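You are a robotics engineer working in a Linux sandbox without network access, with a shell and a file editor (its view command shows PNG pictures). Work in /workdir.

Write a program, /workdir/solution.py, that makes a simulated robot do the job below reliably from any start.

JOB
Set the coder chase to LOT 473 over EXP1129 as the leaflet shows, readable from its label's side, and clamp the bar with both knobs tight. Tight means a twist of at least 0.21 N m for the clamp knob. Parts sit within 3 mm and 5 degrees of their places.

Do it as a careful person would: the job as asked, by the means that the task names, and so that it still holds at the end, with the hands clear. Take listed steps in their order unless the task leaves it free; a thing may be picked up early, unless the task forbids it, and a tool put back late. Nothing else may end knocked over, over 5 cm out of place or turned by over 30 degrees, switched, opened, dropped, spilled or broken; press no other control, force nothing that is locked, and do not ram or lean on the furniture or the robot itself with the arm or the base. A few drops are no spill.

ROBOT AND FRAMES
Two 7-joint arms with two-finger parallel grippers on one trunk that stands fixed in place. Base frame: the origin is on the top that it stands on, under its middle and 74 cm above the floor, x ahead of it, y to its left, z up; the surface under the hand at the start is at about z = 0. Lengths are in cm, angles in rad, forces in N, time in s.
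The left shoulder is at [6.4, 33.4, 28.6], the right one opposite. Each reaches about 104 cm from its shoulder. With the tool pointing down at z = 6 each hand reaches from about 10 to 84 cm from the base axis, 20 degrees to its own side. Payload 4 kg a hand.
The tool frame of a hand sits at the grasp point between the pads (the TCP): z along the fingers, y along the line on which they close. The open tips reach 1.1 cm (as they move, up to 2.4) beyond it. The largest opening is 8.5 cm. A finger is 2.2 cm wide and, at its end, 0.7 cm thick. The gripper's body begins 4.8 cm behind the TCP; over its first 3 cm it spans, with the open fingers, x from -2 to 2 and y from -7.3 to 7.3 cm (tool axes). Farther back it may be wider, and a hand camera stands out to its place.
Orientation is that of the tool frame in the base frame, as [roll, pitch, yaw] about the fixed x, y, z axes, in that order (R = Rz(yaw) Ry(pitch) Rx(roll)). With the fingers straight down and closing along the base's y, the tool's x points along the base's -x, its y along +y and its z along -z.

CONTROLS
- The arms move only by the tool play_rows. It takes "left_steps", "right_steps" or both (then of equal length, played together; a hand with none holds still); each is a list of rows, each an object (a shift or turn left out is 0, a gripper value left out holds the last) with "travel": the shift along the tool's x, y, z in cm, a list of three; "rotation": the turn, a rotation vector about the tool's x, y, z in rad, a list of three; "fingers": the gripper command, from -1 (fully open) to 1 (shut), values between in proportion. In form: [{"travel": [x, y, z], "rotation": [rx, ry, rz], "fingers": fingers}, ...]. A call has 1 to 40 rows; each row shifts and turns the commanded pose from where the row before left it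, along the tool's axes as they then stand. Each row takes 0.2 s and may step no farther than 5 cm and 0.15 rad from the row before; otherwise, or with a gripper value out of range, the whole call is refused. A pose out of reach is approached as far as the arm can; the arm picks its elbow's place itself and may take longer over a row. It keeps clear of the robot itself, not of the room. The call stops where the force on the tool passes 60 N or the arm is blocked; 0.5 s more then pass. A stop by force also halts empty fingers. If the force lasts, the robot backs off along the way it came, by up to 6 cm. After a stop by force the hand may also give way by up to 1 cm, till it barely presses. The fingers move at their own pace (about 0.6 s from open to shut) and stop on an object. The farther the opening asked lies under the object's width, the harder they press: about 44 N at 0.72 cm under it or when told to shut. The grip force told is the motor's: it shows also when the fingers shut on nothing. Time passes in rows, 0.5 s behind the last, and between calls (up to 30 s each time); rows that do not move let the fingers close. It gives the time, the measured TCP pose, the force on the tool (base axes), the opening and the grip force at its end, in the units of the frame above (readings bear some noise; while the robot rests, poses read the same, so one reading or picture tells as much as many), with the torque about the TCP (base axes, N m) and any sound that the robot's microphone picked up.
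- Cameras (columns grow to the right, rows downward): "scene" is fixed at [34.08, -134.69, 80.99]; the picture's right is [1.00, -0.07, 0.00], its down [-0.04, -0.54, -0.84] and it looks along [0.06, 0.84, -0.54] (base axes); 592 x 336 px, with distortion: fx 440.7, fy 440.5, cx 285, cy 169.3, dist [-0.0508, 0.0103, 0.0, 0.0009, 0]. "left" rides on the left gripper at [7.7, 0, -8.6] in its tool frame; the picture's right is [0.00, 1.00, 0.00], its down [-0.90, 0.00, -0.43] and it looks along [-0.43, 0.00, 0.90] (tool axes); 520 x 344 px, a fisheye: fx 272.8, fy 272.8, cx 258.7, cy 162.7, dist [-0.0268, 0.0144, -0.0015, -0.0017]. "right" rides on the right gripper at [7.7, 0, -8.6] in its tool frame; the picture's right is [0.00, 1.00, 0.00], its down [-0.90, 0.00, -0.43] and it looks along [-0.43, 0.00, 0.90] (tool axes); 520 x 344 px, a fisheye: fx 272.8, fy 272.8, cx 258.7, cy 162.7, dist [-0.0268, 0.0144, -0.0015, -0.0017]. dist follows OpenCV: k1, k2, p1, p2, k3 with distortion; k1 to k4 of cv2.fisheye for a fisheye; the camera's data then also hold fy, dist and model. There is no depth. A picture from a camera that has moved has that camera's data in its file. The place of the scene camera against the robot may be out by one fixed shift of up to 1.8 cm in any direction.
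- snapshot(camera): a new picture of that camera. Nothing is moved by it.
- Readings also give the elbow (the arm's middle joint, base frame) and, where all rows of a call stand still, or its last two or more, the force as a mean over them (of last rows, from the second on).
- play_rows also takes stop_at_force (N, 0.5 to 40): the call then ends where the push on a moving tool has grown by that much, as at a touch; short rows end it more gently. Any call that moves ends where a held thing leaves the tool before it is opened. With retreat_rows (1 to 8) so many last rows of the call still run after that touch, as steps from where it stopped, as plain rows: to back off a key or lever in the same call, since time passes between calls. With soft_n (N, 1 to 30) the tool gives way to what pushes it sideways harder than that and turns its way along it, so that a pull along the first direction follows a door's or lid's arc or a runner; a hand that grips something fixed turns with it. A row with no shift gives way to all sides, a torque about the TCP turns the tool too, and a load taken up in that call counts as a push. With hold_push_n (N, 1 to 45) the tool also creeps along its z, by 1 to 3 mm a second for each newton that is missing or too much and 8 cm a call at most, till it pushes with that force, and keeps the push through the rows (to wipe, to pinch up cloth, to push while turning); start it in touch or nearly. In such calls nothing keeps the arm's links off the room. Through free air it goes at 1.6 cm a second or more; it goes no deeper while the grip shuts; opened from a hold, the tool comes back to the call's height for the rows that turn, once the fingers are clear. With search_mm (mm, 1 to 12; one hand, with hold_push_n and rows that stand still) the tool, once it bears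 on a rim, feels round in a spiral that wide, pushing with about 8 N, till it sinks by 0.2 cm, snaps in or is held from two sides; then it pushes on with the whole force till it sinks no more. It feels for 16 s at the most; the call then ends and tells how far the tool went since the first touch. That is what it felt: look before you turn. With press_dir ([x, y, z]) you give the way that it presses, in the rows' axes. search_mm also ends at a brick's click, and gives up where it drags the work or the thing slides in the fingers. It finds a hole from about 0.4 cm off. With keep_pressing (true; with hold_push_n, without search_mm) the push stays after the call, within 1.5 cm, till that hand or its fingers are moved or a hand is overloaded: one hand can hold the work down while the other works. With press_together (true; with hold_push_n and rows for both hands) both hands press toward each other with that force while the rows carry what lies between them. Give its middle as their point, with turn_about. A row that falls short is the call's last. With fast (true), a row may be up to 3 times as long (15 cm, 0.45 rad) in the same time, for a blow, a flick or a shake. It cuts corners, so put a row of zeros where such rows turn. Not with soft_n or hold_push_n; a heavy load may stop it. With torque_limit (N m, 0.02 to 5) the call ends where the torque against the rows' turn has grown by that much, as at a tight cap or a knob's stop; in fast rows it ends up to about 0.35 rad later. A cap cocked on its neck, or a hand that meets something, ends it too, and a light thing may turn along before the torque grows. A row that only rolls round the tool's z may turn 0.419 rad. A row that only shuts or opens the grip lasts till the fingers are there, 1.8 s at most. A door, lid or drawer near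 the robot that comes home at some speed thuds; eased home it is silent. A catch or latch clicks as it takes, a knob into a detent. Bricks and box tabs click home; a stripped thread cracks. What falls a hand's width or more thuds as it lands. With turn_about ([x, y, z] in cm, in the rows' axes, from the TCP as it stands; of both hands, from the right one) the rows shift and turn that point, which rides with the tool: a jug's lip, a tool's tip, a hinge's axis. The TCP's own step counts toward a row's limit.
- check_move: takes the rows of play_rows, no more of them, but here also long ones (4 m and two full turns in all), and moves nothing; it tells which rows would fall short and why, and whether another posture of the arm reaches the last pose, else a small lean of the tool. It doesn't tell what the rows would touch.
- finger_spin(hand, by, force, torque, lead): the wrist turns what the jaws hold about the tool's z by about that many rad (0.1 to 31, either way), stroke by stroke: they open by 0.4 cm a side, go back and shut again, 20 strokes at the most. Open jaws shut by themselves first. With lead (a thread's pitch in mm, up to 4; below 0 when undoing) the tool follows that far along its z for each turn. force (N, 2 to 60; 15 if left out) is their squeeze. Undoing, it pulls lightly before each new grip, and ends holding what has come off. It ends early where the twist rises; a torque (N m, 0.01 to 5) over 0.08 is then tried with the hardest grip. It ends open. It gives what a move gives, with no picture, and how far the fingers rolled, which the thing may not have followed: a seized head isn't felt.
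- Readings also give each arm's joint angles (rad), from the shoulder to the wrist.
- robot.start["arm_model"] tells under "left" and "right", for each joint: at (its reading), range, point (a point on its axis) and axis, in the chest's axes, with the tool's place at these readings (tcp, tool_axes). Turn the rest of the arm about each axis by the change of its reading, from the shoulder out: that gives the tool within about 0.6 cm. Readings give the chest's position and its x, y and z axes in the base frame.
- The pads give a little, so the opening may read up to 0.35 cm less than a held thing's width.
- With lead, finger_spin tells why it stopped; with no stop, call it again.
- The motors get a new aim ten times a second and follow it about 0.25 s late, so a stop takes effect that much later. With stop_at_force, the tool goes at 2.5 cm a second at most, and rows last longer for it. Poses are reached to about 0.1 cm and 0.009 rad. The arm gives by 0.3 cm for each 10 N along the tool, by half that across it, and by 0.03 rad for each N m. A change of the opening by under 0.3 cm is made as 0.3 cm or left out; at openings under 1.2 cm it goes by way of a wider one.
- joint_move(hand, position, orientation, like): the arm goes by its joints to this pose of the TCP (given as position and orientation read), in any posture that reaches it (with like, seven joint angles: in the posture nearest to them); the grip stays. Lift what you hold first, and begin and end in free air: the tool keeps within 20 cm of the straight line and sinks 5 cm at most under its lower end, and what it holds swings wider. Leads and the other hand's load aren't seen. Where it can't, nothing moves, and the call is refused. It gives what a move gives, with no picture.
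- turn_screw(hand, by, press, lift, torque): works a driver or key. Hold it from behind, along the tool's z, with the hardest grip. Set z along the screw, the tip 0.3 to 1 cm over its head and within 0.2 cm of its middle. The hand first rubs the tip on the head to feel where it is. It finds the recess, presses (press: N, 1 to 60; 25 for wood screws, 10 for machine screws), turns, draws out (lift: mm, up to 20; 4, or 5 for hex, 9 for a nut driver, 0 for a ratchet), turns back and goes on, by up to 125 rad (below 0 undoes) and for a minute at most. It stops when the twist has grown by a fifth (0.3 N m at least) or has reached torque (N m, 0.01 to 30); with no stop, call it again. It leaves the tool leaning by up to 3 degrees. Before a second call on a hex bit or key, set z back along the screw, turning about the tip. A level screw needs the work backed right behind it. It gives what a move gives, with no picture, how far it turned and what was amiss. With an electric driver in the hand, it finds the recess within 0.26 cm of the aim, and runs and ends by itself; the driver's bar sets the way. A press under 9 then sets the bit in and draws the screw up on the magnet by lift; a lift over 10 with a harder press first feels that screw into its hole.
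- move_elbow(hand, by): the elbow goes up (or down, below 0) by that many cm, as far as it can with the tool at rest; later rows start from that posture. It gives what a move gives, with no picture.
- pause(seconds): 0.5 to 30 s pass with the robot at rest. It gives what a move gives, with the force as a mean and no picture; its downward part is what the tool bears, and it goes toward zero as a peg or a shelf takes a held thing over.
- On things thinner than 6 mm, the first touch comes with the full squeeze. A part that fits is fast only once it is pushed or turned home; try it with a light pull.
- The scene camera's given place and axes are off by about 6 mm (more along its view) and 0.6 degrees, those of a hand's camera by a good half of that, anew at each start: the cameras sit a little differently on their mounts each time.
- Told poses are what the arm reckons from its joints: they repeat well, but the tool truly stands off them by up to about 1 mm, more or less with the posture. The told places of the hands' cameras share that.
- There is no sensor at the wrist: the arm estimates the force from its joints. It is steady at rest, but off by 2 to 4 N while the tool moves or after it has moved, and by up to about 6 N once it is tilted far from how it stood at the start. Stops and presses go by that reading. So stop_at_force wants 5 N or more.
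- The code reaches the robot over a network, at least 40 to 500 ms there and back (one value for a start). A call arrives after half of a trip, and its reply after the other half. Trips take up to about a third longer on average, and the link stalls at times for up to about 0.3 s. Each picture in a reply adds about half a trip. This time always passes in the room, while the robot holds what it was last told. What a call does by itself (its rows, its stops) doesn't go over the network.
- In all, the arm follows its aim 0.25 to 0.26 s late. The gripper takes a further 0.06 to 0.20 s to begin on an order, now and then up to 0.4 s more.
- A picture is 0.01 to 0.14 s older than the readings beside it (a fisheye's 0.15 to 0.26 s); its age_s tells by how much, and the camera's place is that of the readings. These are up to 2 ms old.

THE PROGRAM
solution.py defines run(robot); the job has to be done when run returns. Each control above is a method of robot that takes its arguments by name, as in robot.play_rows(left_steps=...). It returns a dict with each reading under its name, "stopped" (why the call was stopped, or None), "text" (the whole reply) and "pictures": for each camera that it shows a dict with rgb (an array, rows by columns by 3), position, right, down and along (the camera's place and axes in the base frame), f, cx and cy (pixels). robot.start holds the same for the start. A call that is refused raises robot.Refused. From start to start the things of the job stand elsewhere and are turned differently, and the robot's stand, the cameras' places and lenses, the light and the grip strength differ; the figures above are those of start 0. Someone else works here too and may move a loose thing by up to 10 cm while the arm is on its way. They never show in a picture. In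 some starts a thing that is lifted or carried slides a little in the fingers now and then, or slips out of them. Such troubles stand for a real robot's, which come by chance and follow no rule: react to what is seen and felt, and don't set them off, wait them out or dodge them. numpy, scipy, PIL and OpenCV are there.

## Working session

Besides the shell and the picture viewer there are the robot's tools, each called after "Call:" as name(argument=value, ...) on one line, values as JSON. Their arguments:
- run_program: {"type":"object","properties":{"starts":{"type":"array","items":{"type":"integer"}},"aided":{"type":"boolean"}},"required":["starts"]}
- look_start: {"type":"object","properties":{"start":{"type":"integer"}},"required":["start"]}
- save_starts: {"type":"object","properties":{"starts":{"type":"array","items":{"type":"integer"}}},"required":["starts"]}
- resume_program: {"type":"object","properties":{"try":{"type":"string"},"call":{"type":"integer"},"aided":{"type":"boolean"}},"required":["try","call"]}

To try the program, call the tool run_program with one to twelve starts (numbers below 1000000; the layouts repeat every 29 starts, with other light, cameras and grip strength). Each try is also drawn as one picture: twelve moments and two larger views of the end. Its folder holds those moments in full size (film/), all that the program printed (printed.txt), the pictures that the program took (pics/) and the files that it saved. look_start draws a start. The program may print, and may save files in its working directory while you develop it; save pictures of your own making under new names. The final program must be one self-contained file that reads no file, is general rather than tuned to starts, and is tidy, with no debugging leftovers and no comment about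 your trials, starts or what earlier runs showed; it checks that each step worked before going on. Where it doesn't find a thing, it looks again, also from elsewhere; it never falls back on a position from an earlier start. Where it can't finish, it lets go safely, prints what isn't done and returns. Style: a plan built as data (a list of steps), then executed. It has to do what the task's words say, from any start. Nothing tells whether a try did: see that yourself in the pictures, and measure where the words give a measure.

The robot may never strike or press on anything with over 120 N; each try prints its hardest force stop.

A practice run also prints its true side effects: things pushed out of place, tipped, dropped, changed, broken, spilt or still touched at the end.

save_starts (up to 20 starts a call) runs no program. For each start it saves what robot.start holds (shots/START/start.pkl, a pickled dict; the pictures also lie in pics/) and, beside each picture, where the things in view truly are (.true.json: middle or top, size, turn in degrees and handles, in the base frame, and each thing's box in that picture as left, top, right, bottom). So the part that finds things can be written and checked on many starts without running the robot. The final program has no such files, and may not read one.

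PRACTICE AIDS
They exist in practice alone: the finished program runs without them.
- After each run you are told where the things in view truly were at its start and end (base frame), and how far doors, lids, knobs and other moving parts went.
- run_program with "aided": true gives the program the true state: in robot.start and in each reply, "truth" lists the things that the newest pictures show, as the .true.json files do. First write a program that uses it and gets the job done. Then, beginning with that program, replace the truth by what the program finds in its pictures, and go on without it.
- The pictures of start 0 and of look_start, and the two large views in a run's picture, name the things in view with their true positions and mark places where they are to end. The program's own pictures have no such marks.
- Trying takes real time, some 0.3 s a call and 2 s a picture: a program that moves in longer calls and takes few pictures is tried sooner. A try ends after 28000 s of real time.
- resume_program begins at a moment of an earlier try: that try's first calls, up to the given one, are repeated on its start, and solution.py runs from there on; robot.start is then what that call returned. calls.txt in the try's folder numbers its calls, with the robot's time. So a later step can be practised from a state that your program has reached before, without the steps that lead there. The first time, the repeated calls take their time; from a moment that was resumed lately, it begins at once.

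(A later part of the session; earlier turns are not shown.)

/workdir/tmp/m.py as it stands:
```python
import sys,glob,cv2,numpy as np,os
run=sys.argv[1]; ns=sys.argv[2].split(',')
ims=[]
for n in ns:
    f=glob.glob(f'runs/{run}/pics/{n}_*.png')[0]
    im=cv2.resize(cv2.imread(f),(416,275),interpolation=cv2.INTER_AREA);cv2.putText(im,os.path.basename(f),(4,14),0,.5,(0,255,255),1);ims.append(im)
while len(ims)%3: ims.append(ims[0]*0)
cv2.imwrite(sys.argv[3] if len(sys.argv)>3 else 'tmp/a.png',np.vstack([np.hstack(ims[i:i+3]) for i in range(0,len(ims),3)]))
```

View /workdir/tmp/a.png

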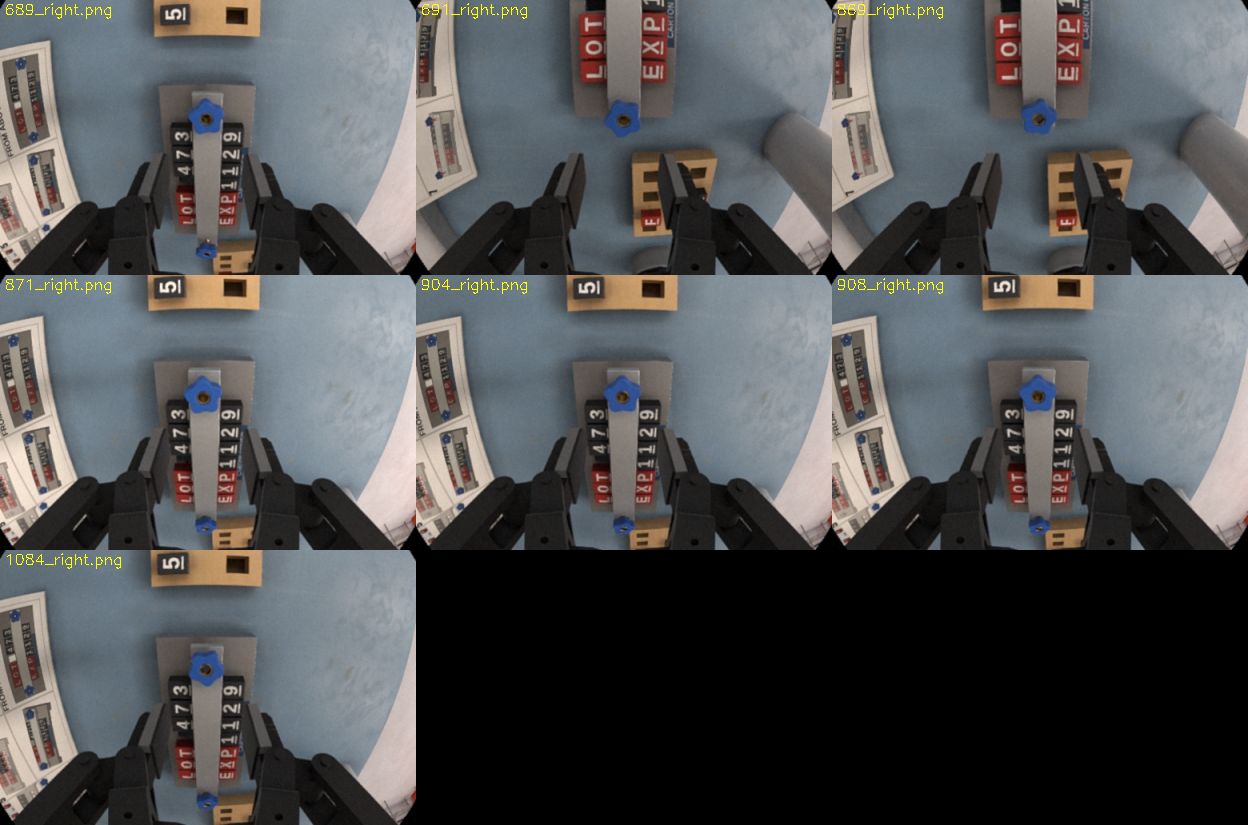

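```bash
cd /workdir; python3 tmp/m.py 054_start158 557,562,566,573,579,584,594,599,604,612,614,620,625,632,635; cat dev/load.py; sed -n '535,600p' runs/054_start158/calls.txt | awk '{printf "%s:%s:%s ", $1,$2,substr($4,1,1)}'
```

```text
import sys,pickle,glob,json,time
src=''.join(open(f).read() for f in sorted(glob.glob('/workdir/dev/p[0-9]*.py')))
exec(compile(src,'/workdir/tmp/all.py','exec')); open('/workdir/tmp/all.py','w').write(src)
np.set_printoptions(precision=2,suppress=True,linewidth=170)
def tool_from(r,h):
    T=np.eye(4);T[:3,3]=r[h+'_position'];T[:3,:3]=Rotation.from_euler('xyz',r[h+'_orientation']).as_matrix();return T
def mkpic(c,data,r,arms):
    bl=list(MAST)
    for h,A in arms.items():
        T=tool_from(r,h)
        if h==c: bl+=A.solids(T,np.array(r[h+'_elbow']))[:3]+finger_boxes(T,r[h+'_gripper_width'])
        else: bl+=A.solids(T,np.array(r[h+'_elbow']))+finger_boxes(T,r[h+'_gripper_width'])+[rod(apply(T,(0,0,-13)),apply(T,(7,0,-13)),5)]
    p=Picture(data,bl);p.name=c;return p
def start_pics(st):
    arms={h:Arm(h,st) for h in('left','right')}
    return [mkpic(c,d,st,arms) for c,d in st['pictures'].items()]
def run_pics(path):
    K=pickle.load(open(path,'rb'));st=K['start'];arms={h:Arm(h,st) for h in('left','right')}
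    return start_pics(st),[mkpic(p[0],p[1],p[2],arms) for p in K['pics']]
def xyy(T): return np.array([T[0,3],T[1,3],math.degrees(yaw_of(T))])
def truth(s):
    T={}
    for c in ['scene','right','left']:
        for t in json.load(open(f'/workdir/shots/{s%29}/pics/000_{c}.true.json'))['things']: T[(t['name'],tuple(t['centre']))]=t
    return list(T.values())
def draw(p,pts,s=2,col=(0,255,255),im=None):
    if im is None: im=cv2.resize(p.rgb[...,::-1].astype(np.uint8),None,fx=s,fy=s,interpolation=cv2.INTER_CUBIC)
    uv=p.project(np.asarray(pts,float).reshape(-1,3))
    for u in uv[p.inside(uv)]: cv2.circle(im,(int(round((u[0]+.5)*s-.5)),int(round((u[1]+.5)*s-.5))),1,col,-1)
    return im
NAMES={'letter l':'L','letter o':'O','letter t':'T','four':'4','seven':'7','three':'3','letter e':'E','letter x':'X','letter p':'P','one':'1','two':'2','nine':'9'}
def tname(t): return NAMES.get(t['name'].replace(' type block',''),t['name'].split()[-1])
def tpose(t): return flat(*t['centre'][:2],math.radians(t['yaw']),t['foot_top_z'][1] if 'chase' not in t['name'] else 2.5)
def D(*a): print(*[np.round(x,3).tolist() if isinstance(x,(np.ndarray,float)) else x for x in a])
def six(T): return np.r_[T[:3,3],np.degrees(turn_vector(T[:3,:3]))]
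def unpack(r):
    if isinstance(r,dict) and r.get('pictures'):
        r=dict(r);r['pictures']={c:{**d,'rgb':cv2.imdecode(d['rgb'],1)} for c,d in r['pictures'].items()}
    return r
def load_rec(run):
    K=pickle.load(open(glob.glob(f'/workdir/runs/{run}/rec.pkl')[0],'rb'));return unpack(K['start']),K['rec']
def rec_pics(run):
    st,rec=load_rec(run);arms={h:Arm(h,st) for h in('left','right')};r=st;out={}
    for i,(k,a,x) in enumerate(rec):
        if k=='snapshot':
            p=out[i+1]=mkpic(a['camera'],unpack(x)['pictures'][a['camera']],r,arms);p.readings=r;p.number=i+1
            if p.name!='scene': p.tool=p.told@inverse(Picture(st['pictures'][p.name],[]).told)@tool_from(st,p.name)
        elif k!='check_move' and isinstance(x,dict): r=x
    return out
class End(BaseException): pass
class Replay:
    class Refused(Exception): pass
    def __init__(s,run,upto=10**9): s.start,s.rec=load_rec(run);s.i=0;s.upto=upto
    def __getattr__(s,k):
        def f(**a):
            if s.i>=min(len(s.rec),s.upto): raise End()
            n,_,r=s.rec[s.i];s.i+=1
            if n!=k: raise End(f'diverged at {s.i}: {k} vs {n}')
            if isinstance(r,str): raise s.Refused(r)
            return unpack(r)
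        return f
535:1210.9:j 536:1215.0:j 537:1216.3:p 538:1221.1:j 539:1225.9:j 540:1226.3:s 541:1227.3:c 542:1228.6:p 543:1232.0:p 544:1233.5:p 545:1233.9:s 546:1234.6:c 547:1236.4:p 548:1238.9:j 549:1241.4:j 550:1241.8:s 551:1242.5:c 552:1244.4:p 553:1246.2:p 554:1248.0:p 555:1248.4:c 556:1250.3:p 557:1250.7:s 558:1253.2:j 559:1253.6:s 560:1262.9:j 561:1266.5:j 562:1270.2:j 563:1274.5:j 564:1278.7:j 565:1279.1:s 566:1281.5:c 567:1282.8:p 568:1286.2:p 569:1287.7:p 570:1288.1:s 571:1289.6:p 572:1290.0:c 573:1291.9:p 574:1293.0:p 575:1294.1:p 576:1299.9:j 577:1300.3:s 578:1309.1:j 579:1311.6:j 580:1312.0:s 581:1313.7:c 582:1315.0:p 583:1318.4:p 584:1319.9:p 585:1320.3:s 586:1322.0:p 587:1322.4:c 588:1324.3:p 589:1325.4:p 590:1326.5:p 591:1328.2:j 592:1329.7:j 593:1330.1:s 594:1339.5:j 595:1344.0:j 596:1344.4:s 597:1346.2:c 598:1347.5:p 599:1350.9:p 600:1352.4:p 
```

View /workdir/tmp/a.png

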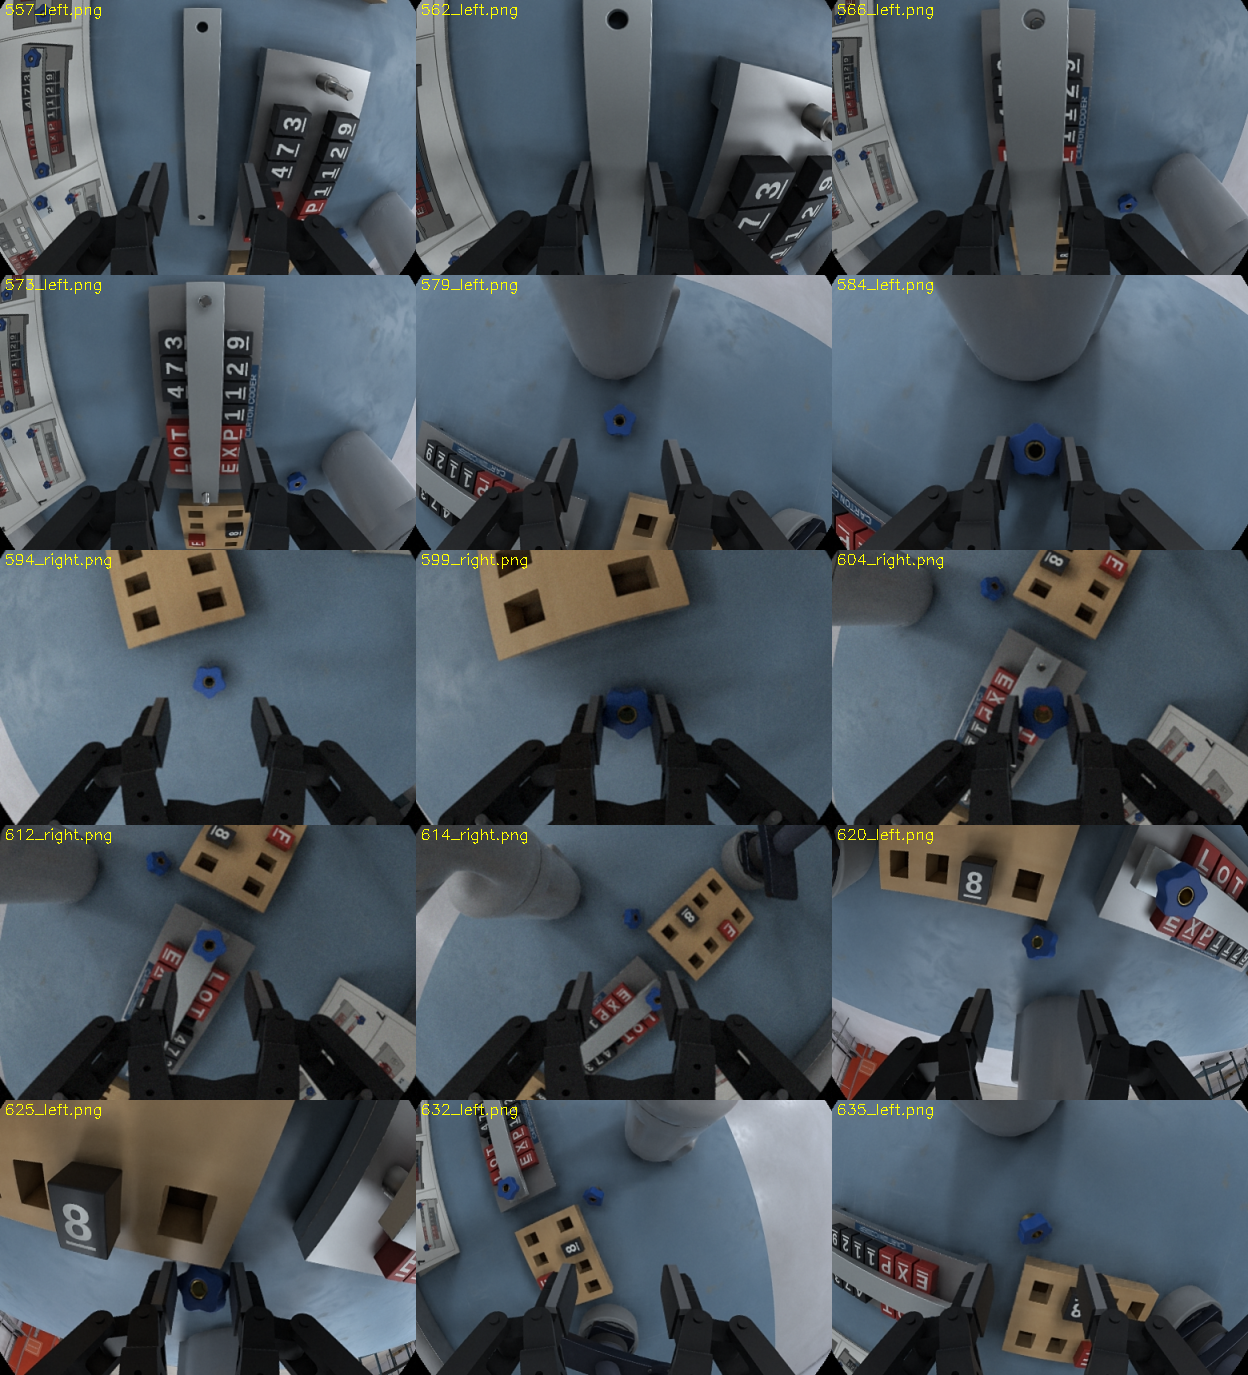

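```bash
cd /workdir; cat dev/p5_parts.py | grep -v '#D$'
```

```text
# ---------------------------------------------------------------- the parts
# Each part's pose has its origin in the middle of its top face.  The chase's x runs along its rows and its label
# lies toward -y; a block's sign stands upright toward +y.

CHASE_HALF, CHASE_TOP = (12.03, 5.25), 2.7
PITCH, ROW_OFFSET, POCKET_HALF = 2.25, 2.6, (0.76, 0.95)
LABEL_Y, LABEL_HALF = -4.52, (4.44, 0.45)
STUD_X, SHOULDER, STUD_TIP = 10.2, 1.5, 4.0
HEAD_HALF, SHANK_HALF, HEAD_HEIGHT, TYPE_HEIGHT = (1.0, 1.4), (0.75, 0.95), 1.5, 3.8
BAR_HALF, BAR_HEIGHT, BAR_HOLE = (11.8, 1.5), 1.0, 0.4
KNOB_HEIGHT, KNOB_BORE = 1.9, 0.55

# How the parts rest on a spot of the bench.  A block that is not upright counts as a part of the kind "fallen".
UPRIGHT = {"type": frame((0, 0, TYPE_HEIGHT)), "bar": frame((0, 0, BAR_HEIGHT)), "knob": frame((0, 0, KNOB_HEIGHT))}
LYING = [frame((0, -TYPE_HEIGHT / 2, HEAD_HALF[1]), (math.pi / 2, 0, 0)),
         frame((TYPE_HEIGHT / 2, 0, HEAD_HALF[0]), (0, math.pi / 2, 0))]
ON_ITS_HEAD = frame(rotvec=(math.pi, 0, 0))
POCKETS = [(row, column) for row in (0, 1) for column in range(7)]

# The white signs, as strokes through points (x, y, x, y, ...) on the top face, in 0.1 mm.  F, 5 and 8 are spare type.
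UNDERLINE = (-55, -92, 55, -92)
SIGNS = {
    "L": [(-39, 75, -41, -50, 42, -50)],
    "O": [(-15, 72, -44, 48, -51, -2, -32, -42, 7, -53, 41, -33, 52, 16, 39, 57, 9, 72)],
    "T": [(-51, 71, 51, 71), (0, 71, 0, -53)],
    "E": [(44, 71, -46, 72, -47, -50, 49, -50), (-40, 12, 38, 11)],
    "X": [(-42, 74, 45, -52), (40, 74, -46, -54)],
    "P": [(-44, -54, -47, 71, 18, 70, 44, 56, 45, 20, 20, 1, -40, 0)],
    "F": [(44, 74, -40, 72, -37, -54), (-36, 4, 42, 4)],
    "1": [(-38, 54, 3, 74, 0, -40), (-38, -51, 38, -51)],
    "2": [(-34, 49, -20, 67, 9, 71, 34, 59, 35, 26, -23, -25, -38, -52, 41, -51)],
    "3": [(-35, 51, -16, 70, 23, 67, 37, 45, 17, 11, -4, 10, 15, 11, 41, -20, 27, -48, -13, -52, -38, -31)],
    "4": [(25, -52, 23, 81, -51, -19, 46, -23)],
    "5": [(35, 73, -29, 74, -34, 15, 12, 25, 36, 11, 40, -28, 17, -50, -16, -50, -37, -32)],
    "7": [(-39, 70, 41, 70, -5, -12, -14, -54)],
    "8": [(-21, 19, -39, 57, -23, 78, 10, 82, 35, 65, 24, 22, -19, 21, -40, -13, -28, -37, 0, -50, 30, -40, 43, -10,
           19, 22)],
    "9": [(41, 10, -14, -1, -34, 16, -33, 55, -9, 71, 19, 68, 35, 48, 37, -21, 18, -48, -12, -52, -32, -39)],
}
STROKE, UNDERLINE_STROKE = 0.148, 0.097


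@dataclass(eq=False)
class Part:
    kind: str
    pose: np.ndarray
    sign: str = ""
    match: float = 0.0
    sharpness: float = 0.0
    placed: bool = False
    look: np.ndarray = None

    def __str__(self):
        return "the fallen block" if self.kind == "fallen" else f"the {self.kind} {self.sign}".strip()

    def likes(self, pose):
        """The poses at which it is just as it is at the given one."""
        count = {"type": 1, "fallen": 2, "bar": 2, "knob": 12}[self.kind]
        return [pose @ flat(0, 0, 2 * math.pi * i / count) for i in range(count)]

    def boxes(self):
        """Its shape, in its own axes."""
        own = np.eye(4)
        if self.kind in ("type", "fallen"):
            return [box(own, (-HEAD_HALF[0], -HEAD_HALF[1], -HEAD_HEIGHT), (*HEAD_HALF, 0)),
                    box(own, (-SHANK_HALF[0], -SHANK_HALF[1], -TYPE_HEIGHT), (*SHANK_HALF, -HEAD_HEIGHT))]
        if self.kind == "bar":
            return [box(own, (-BAR_HALF[0], -BAR_HALF[1], -BAR_HEIGHT), (*BAR_HALF, 0))]
        if self.kind == "knob":
            return [box(flat(0, 0, yaw), (-1.4, -0.8, -KNOB_HEIGHT), (1.4, 0.8, 0)) for yaw in (0, 1.05, 2.1)]
        return [box(own, (-CHASE_HALF[0], -CHASE_HALF[1], -CHASE_TOP), (*CHASE_HALF, -0.02)),
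                *(box(own, (x - 0.6, -0.6, 0), (x + 0.6, 0.6, STUD_TIP)) for x in (-STUD_X, STUD_X))]

    def solids(self):
        return [Box(self.pose @ b.pose, b.half) for b in self.boxes()]

    def face(self):
        """Points spread over the middle of its top."""
        return apply(self.pose, lattice(span(0.8, 0.2), span(0.8, 0.2)).reshape(-1, 3))

    def balls(self, pose):
        """Balls (x, y, z, radius) that cover it while it is carried at that pose."""
        if self.kind in ("type", "fallen"):
            balls = np.array([(0, y, -0.8, 1.25) for y in (-0.55, 0.55)] + [(0, 0, -2.7, 1.1)])
        elif self.kind == "bar":
            balls = np.array([(x, y, -0.4, 0.75) for x in span(11.2, 1.4) for y in (-0.85, 0.85)])
        else:
            balls = np.array([(0.7 * math.cos(a), 0.7 * math.sin(a), -0.95, 0.95) for a in span(2.4, 1.2)])
        return np.c_[apply(pose, balls[:, :3]), balls[:, 3]]


def pocket_place(pocket):
    """Where a block's top is when it sits in that pocket, in the chase's axes; row 0 is the upper line."""
    row, column = pocket
    return frame(((column - 3) * PITCH, ROW_OFFSET * (1 - 2 * row), HEAD_HEIGHT))


# ---------------------------------------------------------------- finding the parts

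FACE = lattice(span(1.6, 0.05), span(1.6, 0.05))


def stroke_cover(stroke, half_width):
    points = np.reshape(stroke, (-1, 2)) / 100
    distance = np.min([rod((*a, 0), (*b, 0), half_width).distance(FACE) for a, b in zip(points, points[1:])], axis=0)
    return np.clip(0.5 - distance / 0.05, 0, 1)


SIGN_IMAGES = {sign: np.max([stroke_cover(s, STROKE) for s in strokes] + [stroke_cover(UNDERLINE, UNDERLINE_STROKE)],
                            axis=0).astype(np.float32) for sign, strokes in SIGNS.items()}


def normalised(rows):
    rows = rows - rows.mean(axis=-1, keepdims=True)
    return rows / (np.linalg.norm(rows, axis=-1, keepdims=True) + 1e-6)


def sign_bank():
    """Every sign at every 10 degrees, as rows to be compared with a round patch."""
    disc = np.linalg.norm(FACE[::2, ::2], axis=-1) < 1.32
    names, rows = [], []
    for (sign, image), degrees in itertools.product(SIGN_IMAGES.items(), range(0, 360, 10)):
        turned = cv2.warpAffine(blur(image, 2.6), cv2.getRotationMatrix2D((32, 32), -degrees, 1), image.shape)
        names.append((sign, math.radians(degrees)))
        rows.append(turned[::2, ::2][disc])
    return disc, names, normalised(np.array(rows))


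def face_look(picture, pose, points=FACE):
    """The picture's values at points on a block's top."""
    return picture.exactly(picture.rgb[..., 1], apply(pose, points))


def fit_sign(picture, pose, sign, spread, look=None, starts=((0, 0, 0),), gain=0.0):
    """The pose near the given one at which the sign best matches the picture, and how well it does (up to 1).

    Gloss and shadows on the face don't count.  look is the same face from an earlier picture, if there is one.
    The given pose stays unless another matches better by gain.
    """
    spread = np.array(spread, float)
    used = within(FACE[..., 0], FACE[..., 1], HEAD_HALF[0] - 0.15, HEAD_HALF[1] - 0.2) > 0.5
    used &= np.indices(used.shape).sum(axis=0) % 2 == 0
    seen = picture.sees(apply(pose, FACE[used]))
    if seen.mean() < 0.6:
        return pose, 0.0
    if look is None:
        look = blur(SIGN_IMAGES[sign], 0.6 + 17 * np.linalg.norm(pose[:3, 3] - picture.eye) / picture.focal[0])
    points, look = FACE[used][seen], look[used][seen]
    x, y = points[:, :2].T
    shades = [x ** i * y ** j for i in range(4) for j in range(4 - i)]
    basis = np.linalg.qr(np.array(shades + [look, look * x, look * y]).T)[0]
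    shading, strokes = basis[:, :len(shades)], basis[:, len(shades):]

    def unexplained(values):
        shown = face_look(picture, nudged(pose, values * spread), points)
        shown = normalised(shown - shading @ (shown @ shading))
        return shown - strokes @ (shown @ strokes) * (shown @ look > 0)

    values = best_fit(unexplained, spread, starts, 70)
    stayed, moved = (math.sqrt(max(1 - np.linalg.norm(unexplained(v)) ** 2, 0)) for v in (np.zeros(6), values))
    return (pose, stayed) if stayed > moved - gain else (nudged(pose, values * spread), moved)


def read_block(picture, spot, bank):
    """The standing block whose sign shows at about that spot."""
    disc, names, rows = bank
    patch = picture.at(picture.rgb[..., 1].copy(), lattice(span(2.4, 0.1), span(2.4, 0.1)) + spot)
    strokes = cv2.morphologyEx(patch, cv2.MORPH_TOPHAT, cv2.getStructuringElement(cv2.MORPH_ELLIPSE, (9, 9)))
    windows = np.lib.stride_tricks.sliding_window_view(strokes[3:-3, 3:-3], disc.shape)
    scores = normalised(windows[..., disc]) @ rows.T
    red = np.median(picture.at(picture.blue, lattice(span(0.8, 0.1), span(0.8, 0.1)) + spot)) < -0.5
    scores[..., [sign.isalpha() != red for sign, _ in names]] = -1
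    tried, best = [], Part("type", frame(spot))
    for index in np.argsort(-scores.max(axis=(0, 1)))[:40]:
        sign, yaw = names[index]
        row, column = np.unravel_index(scores[..., index].argmax(), scores.shape[:2])
        if len(tried) == 4 or scores[row, column, index] < 0.5:
            break
        if not any(sign == s and abs(wrap(yaw - y)) < 0.6 for s, y in tried):
            tried.append((sign, yaw))
            start = flat(spot[0] + 0.1 * (column - 5), spot[1] + 0.1 * (row - 5), yaw, spot[2])
            pose, match = fit_sign(picture, start, sign, (0.3, 0.3, 0, 0, 0, 0.2))
            if match > best.match:
                best = Part("type", pose, sign, match, picture.sharpness(spot))
    return best


def area_in_view(picture, z, step, reach=42):
    """A lattice at that height round the point below the camera."""
    return lattice(span(reach, step) + picture.eye[0], span(reach, step) + picture.eye[1], z)


def peaks(values, points, least, gap):
    """The points at which the values are highest within the gap, best first."""
    size = 2 * round(gap / (points[0, 1, 0] - points[0, 0, 0])) + 1
    top = (values >= cv2.dilate(values, np.ones((size, size), np.uint8))) & (values > least)
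    return points[top][np.argsort(-values[top])]


def find_blocks(picture, bank):
    """The standing blocks that a picture shows: a bright spot of fine strokes, not blue, within a darker rim."""
    points = area_in_view(picture, TYPE_HEIGHT, 0.15, min(42, 1.4 * picture.eye[2]))
    light = picture.at(picture.light, points)
    spot = blur(light, 3.0) - blur(light, 6.0)
    strokes = blur(np.maximum(light - blur(light, 2.0), 0), 3.0)
    likely = np.sqrt(np.maximum(spot * strokes, 0)) * (blur(picture.at(picture.blue, points), 3.0) < -0.1)
    spots = peaks(likely * (picture.sharpness(points) > 4.5), points, 0.03, 1.0)
    spots = [spot for spot in spots[:120] if picture.sees(spot + lattice((-1.1, 1.1), (-1.1, 1.1))).all()]
    return [block for block in (read_block(picture, spot, bank) for spot in spots[:40]) if block.match > 0.89]


def cast(points, eye, z=0.0):
    """Where the lines of sight through the points cross that height."""
    return eye + (points - eye) * (eye[2] - z) / (eye[2] - points[..., 2:])


def silhouette(pose, eye, points):
    """What a block at that pose hides from the eye of a lattice of points on the ground below it."""
    image, step = np.zeros(points.shape[:2], np.float32), points[0, 1, 0] - points[0, 0, 0]
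    for solid in Part("type", pose).solids():
        corners = cast(apply(solid.pose, (solid.half - 0.05) * list(itertools.product((-1, 1), repeat=3))), eye)
        cv2.fillConvexPoly(image, cv2.convexHull(np.int32(16 * (corners - points[0, 0])[:, :2] / step)), 1, shift=4)
    return image


@dataclass
class Blot:
    """What something red or black covers, from an eye, of a lattice on the ground, and what is seen of the lattice."""
    eye: np.ndarray
    points: np.ndarray
    covered: np.ndarray
    seen: np.ndarray


def blot_on_bench(picture, spot, known):
    points = lattice(span(5, 0.0625), span(5, 0.0625)) + cast(spot, picture.eye)
    blue, seen = picture.at(picture.blue, points), picture.sees(points, [solid.grown(0.25) for solid in known])
    value = np.uint8(picture.at(picture.rgb, points)[..., 2])
    dark = 0.5 + (0.58 - value / (cv2.medianBlur(value, 101) + 1.0)) / 0.3
    coloured = blue / np.clip(cv2.erode(blur(blue, 2.0), np.ones((7, 7))), -1.0, -0.33)
    blot = cv2.morphologyEx(np.clip(np.maximum(dark, coloured), 0, 1) * seen, cv2.MORPH_CLOSE, np.ones((11, 11)))
    labels = cv2.connectedComponents(cv2.morphologyEx(np.uint8(blot > 0.5), cv2.MORPH_OPEN, np.ones((7, 7))))[1]
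    middle = np.bincount(labels[68:93, 68:93].ravel(), minlength=2)[1:].argmax() + 1
    blot *= cv2.dilate(np.uint8(labels == middle), np.ones((9, 9)))
    return Blot(picture.eye, points, np.clip(2 * blot - 0.5, 0, 1) * seen, seen)


def blot_on_chase(picture, chase, known):
    """The darkest blot on the chase's plate, between its pockets, and its middle; both are in the chase's axes."""
    points = lattice(span(CHASE_HALF[0] - 0.3, 0.08), span(CHASE_HALF[1] - 0.3, 0.08))
    x, y, _ = np.moveaxis(points, -1, 0)
    pockets = within(x - PITCH * np.clip(np.round(x / PITCH), -3, 3), np.abs(y) - ROW_OFFSET, *POCKET_HALF, 0.4)
    seen = picture.sees(apply(chase, points), [solid.grown(0.2) for solid in known]) & (pockets < 0.1)
    value = picture.at(picture.rgb, apply(chase, points))[..., 2]
    dark = np.clip(0.5 + (0.6 - value * blur(seen, 40) / (blur(value * seen, 40) + 1e-3)) / 0.2, 0, 1) * seen
    middle = points.reshape(-1, 3)[blur(dark, 13).argmax()]
    eye = apply(inverse(chase), picture.eye)
    return Blot(eye, points, dark * (np.linalg.norm(points - middle, axis=-1) < 3.7), seen), cast(middle, eye, 1.2)


def fit_silhouettes(blots, spot, rests):
    """The block at about that spot, resting in one of these ways, whose outline best matches the blots."""
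    def mismatch(values, rest):
        wrong, whole = 0.0, 1.0
        for blot in blots:
            cover = silhouette(flat(*values) @ rest, blot.eye, blot.points)
            hidden = 0.15 * (cover * ~blot.seen).sum()
            wrong += np.abs(cover * blot.seen - blot.covered).sum() + hidden
            whole += np.maximum(cover * blot.seen, blot.covered).sum() + hidden
        return wrong / whole

    fits = []
    for rest in rests:
        starts = sorted(((*spot[:2], yaw) for yaw in span(3, 0.25)), key=lambda values: mismatch(values, rest))
        for start in (starts[0], next(start for start in starts if abs(wrap(start[2] - starts[0][2])) > 1.2),
                      np.add(starts[0], (0, 0, math.pi))):
            simplex = start + np.vstack([np.zeros(3), np.diag((0.4, 0.4, 0.2))])
            fit = minimize(mismatch, start, (rest,), "Nelder-Mead", options={"initial_simplex": simplex, "maxfev": 70})
            fits.append(Part("fallen", flat(*fit.x) @ rest, match=1 - fit.fun))
    return max(fits, key=lambda part: part.match)


def find_fallen(picture, known):
    """Where blocks may have fallen: red or black blots of about that shape on the bench, beside the known solids."""
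    points = area_in_view(picture, 0, 0.2, min(42, 1.2 * picture.eye[2]))
    dark = (picture.at(picture.blue, points) < -0.1) & (picture.at(picture.light, points) < -0.45)
    dark[dark] = picture.sees(points[dark], [s.grown(0.25) for s in known]) & (picture.sharpness(points[dark]) > 5)
    count, labels = cv2.connectedComponents(cv2.morphologyEx(np.uint8(dark), cv2.MORPH_OPEN, np.ones((4, 4))))
    blots = [points[labels == label] for label in range(1, count)]
    spots = [cast(blot.mean(axis=0), picture.eye, 1.5) for blot in blots if 4 < len(blot) * 0.2 ** 2 < 24]
    return [spot for spot in spots
            if fit_silhouettes([blot_on_bench(picture, spot, known)], spot, (*LYING, ON_ITS_HEAD)).match > 0.7]


def chase_outlines(filled):
    pockets = [side for pocket in POCKETS if pocket not in filled
               for side in rectangle(*pocket_place(pocket)[:2, 3], 0, *POCKET_HALF)]
    return [Outline.of("light", pockets, 0.4, 0.06),
            Outline.of("blue", rectangle(0, 0, 0, *CHASE_HALF), 0.8, 0.025, rim=True),
            Outline.of("blue", rectangle(0, LABEL_Y, 0, *LABEL_HALF, 0.15), 0.6, 0.04, -1)]


def fit_type(picture, pose, filled):
    """The chase's pose as the signs of the type in it show it, or None where too few of them show."""
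    starts, places, shown = lattice(span(0.6, 0.2), span(0.6, 0.2)).reshape(-1, 3), [], []
    for pocket, part in filled.items():
        fit, match = fit_sign(picture, pose @ pocket_place(pocket), part.sign, (0.3, 0.3, 0, 0, 0, 0.03), starts=starts)
        if match > 0.88:
            places.append(pocket_place(pocket)[:3, 3])
            shown.append(fit[:3, 3])
    if len(shown) < 3:
        return None

    def errors(values):
        return np.r_[softened((apply(pose @ flat(*values), places) - shown).ravel() / 0.06, 1.5), values[2] / 0.01]

    return pose @ flat(*least_squares(errors, np.zeros(3)).x)


def find_chase(pictures):
    """The chase by its two rows of dark pockets or heads on a grey plate, and how well it shows (100 is plainly)."""
    points = REACHED + CHASE_TOP * UP

    def dark(picture):
        return np.clip(picture.at(blur(picture.light, 9) - picture.light, points), -0.3, 0.3)

    def grey(picture):
        return np.abs(picture.at(picture.blue, points) + 0.3) < 0.18

    def plate(x, y, yaw):
        rows, top = within(x, np.abs(y) - ROW_OFFSET, 3.5 * PITCH, POCKET_HALF[1]), within(x, y, *CHASE_HALF)
        around = within(x, y, CHASE_HALF[0] + 1.5, CHASE_HALF[1] + 1.5)
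        return 4 * (rows - top * rows.sum() / top.sum()), 0.5 * (2 * top - around - rows)
    plate.radius = 15.5

    layers = [mosaic(pictures, points, feature)[0] for feature in (dark, grey)]
    score, pose = best_matches(layers, plate, points, np.radians(np.arange(0, 180, 2)))[0]
    return label_in_front(pictures, raised(pose, CHASE_TOP)), score


def label_in_front(pictures, pose):
    """The chase's pose, turned half round if its blue label shows on the other side."""
    def blueness(way):
        strip = apply(way, lattice(span(LABEL_HALF[0], 0.2), span(0.8, 0.2) + LABEL_Y))
        return mosaic(pictures, strip, lambda p: np.clip(p.at(p.blue, strip) - 0.08, 0, 0.2))[0].mean()

    return max((pose @ flat(0, 0, yaw) for yaw in (0, math.pi)), key=blueness)


BAR_RIM = Outline.of("blue", rectangle(0, 0, 0, *BAR_HALF), 0.7, 0.02, rim=True)
BAR_EDGES = Outline.of("light", rectangle(0, 0, 0, *BAR_HALF), 0.5, 0.03, 0, rim=True)
BAR_HOLES = Outline.of("light", circle(-STUD_X, 0, 0, BAR_HOLE) + circle(STUD_X, 0, 0, BAR_HOLE), 1, 0.04)


def find_bar(pictures, chase, also):
    """The bar, a grey strip of its size with the blue top all round it, and how well it shows (100 is plainly)."""
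    points = lattice(span(48, 0.5) + chase[0, 3], span(48, 0.5) + chase[1, 3], BAR_HEIGHT)

    def grey(picture):
        shows = (np.abs(picture.at(picture.blue, points) + 0.3) < 0.18) & (picture.at(picture.light, points) > -0.5)
        return 2.0 * shows - 1

    def bench(picture):
        return 2.0 * (np.abs(picture.at(picture.blue, points)) < 0.15) - 1

    def strip(x, y, yaw):
        top = within(x, y, *BAR_HALF)
        return top, 0.8 * (within(x, y, BAR_HALF[0] + 2, BAR_HALF[1] + 2) - within(x, y, *np.add(BAR_HALF, 0.5)))
    strip.radius = 14.5

    layers = [mosaic(pictures, points, feature, also)[0] for feature in (grey, bench)]
    score, pose = best_matches(layers, strip, points, np.radians(np.arange(0, 180, 2)))[0]
    return raised(pose, BAR_HEIGHT), score


def find_bar_on_chase(pictures, chase):
    """The bar as a plain grey strip across the type, or None.

    Each of its ends may be down on its stud, rest on the stud's tip or lie beside it.
    """
    ends = [(y, SHOULDER) for y in span(4, 0.5) if not 0 < abs(y) < 2] + [(y, STUD_TIP) for y in span(1.5, 0.5)]
    face = lattice(span(BAR_HALF[0] - 0.4, 0.3), span(BAR_HALF[1] - 0.3, 0.3))
    plain = {p: np.float32((np.abs(p.blue + 0.3) < 0.25) & (blur(np.abs(p.light - blur(p.light, 1.5)), 1) < 0.035))
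             for p in pictures}

    def plainness(pose):
        points = apply(pose, face)
        return mosaic(pictures, points, lambda picture: picture.at(plain[picture], points))[0].mean()

    poses = [chase @ frame((0, (y0 + y1) / 2, (z0 + z1) / 2), np.array([0, z0 - z1, y1 - y0]) / (2 * STUD_X))
             @ UPRIGHT["bar"] for (y0, z0), (y1, z1) in itertools.product(ends, ends)]
    bars = []
    for pose in sorted(poses, key=plainness)[-20:]:
        pose, met = fit_outlines(pictures, pose, [BAR_EDGES, BAR_HOLES], (0.3, 0.3, 0.05, 0.02, 0.005, 0.02),
                                 (0.5, 0.25, 0.15))
        bars.append(Part("bar", pose, match=met[0] * plainness(pose)))
    return max((bar for bar in bars if bar.match > 0.45), key=lambda bar: bar.match, default=None)


def fit_knob(picture, pose, spread, starts):
    """The pose near the given one at which the knob's brass bore best matches the picture, and how well it does."""
    spread, points = np.array(spread, float), FACE[::2, ::2].reshape(-1, 3)
    points = points[np.linalg.norm(points, axis=1) < 1.05]
    look = normalised(np.clip(np.linalg.norm(points, axis=1) - KNOB_BORE, -0.15, 0.15))

    def unexplained(values):
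        return normalised(np.clip(picture.exactly(picture.blue, apply(nudged(pose, values * spread), points)),
                                  -0.3, 0.5)) - look

    values = best_fit(unexplained, spread, starts, 25)
    return nudged(pose, values * spread), 1 - np.linalg.norm(unexplained(values)) ** 2 / 2


def find_knobs(picture, also):
    """The knobs that a picture shows: round spots of a deeper blue than the bench's, with a brass bore."""
    points = area_in_view(picture, KNOB_HEIGHT - 0.4, 0.2, min(42, 1.4 * picture.eye[2]))
    deep = picture.at(picture.blue, points) > 0.25
    starts, knobs = lattice(span(1, 0.2), span(1, 0.2)).reshape(-1, 3), []
    for spot in peaks(blur(deep, 4.0) * (picture.sharpness(points) > 3.5), points, 0.45, 2.0):
        if picture.sees(spot + lattice((-1, 1), (-1, 1)), also).all():
            pose, match = fit_knob(picture, frame((*spot[:2], KNOB_HEIGHT)), (0.3, 0.3, 0, 0, 0, 0), starts)
            knobs.append(Part("knob", pose, "", match, picture.sharpness(spot)))
    return [knob for knob in knobs if knob.match > 0.6]


def fit_part(picture, part, pose, spread, gain=0.0):
    """The part's pose in a picture from close by, and whether it truly shows there.

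    spread says how far the given pose may be off along and about the part's own axes.
    """
    steps = [span(2.5 * s, 0.15) if s > 0.12 else [0] for s in spread[:3]]
    starts = list(itertools.product(*steps))
    if part.kind == "fallen":
        return pose, True
    if part.kind == "type":
        pose, match = fit_sign(picture, pose, part.sign, spread, part.look, starts, gain)
    elif part.kind == "knob":
        pose, match = fit_knob(picture, pose, spread, starts)
    else:
        reaches = [reach for reach in (1.2, 0.6, 0.3, 0.15) if reach <= 2 * max(spread[1], spread[2] / 2, 0.15)]
        pose, met = fit_outlines([picture], pose, [BAR_RIM, BAR_EDGES, BAR_HOLES], spread, reaches)
        match = max(met[:2]) * (met[2] > 0.15)
    return pose, match > {"type": 0.85, "knob": 0.8, "bar": 0.5}[part.kind]
```

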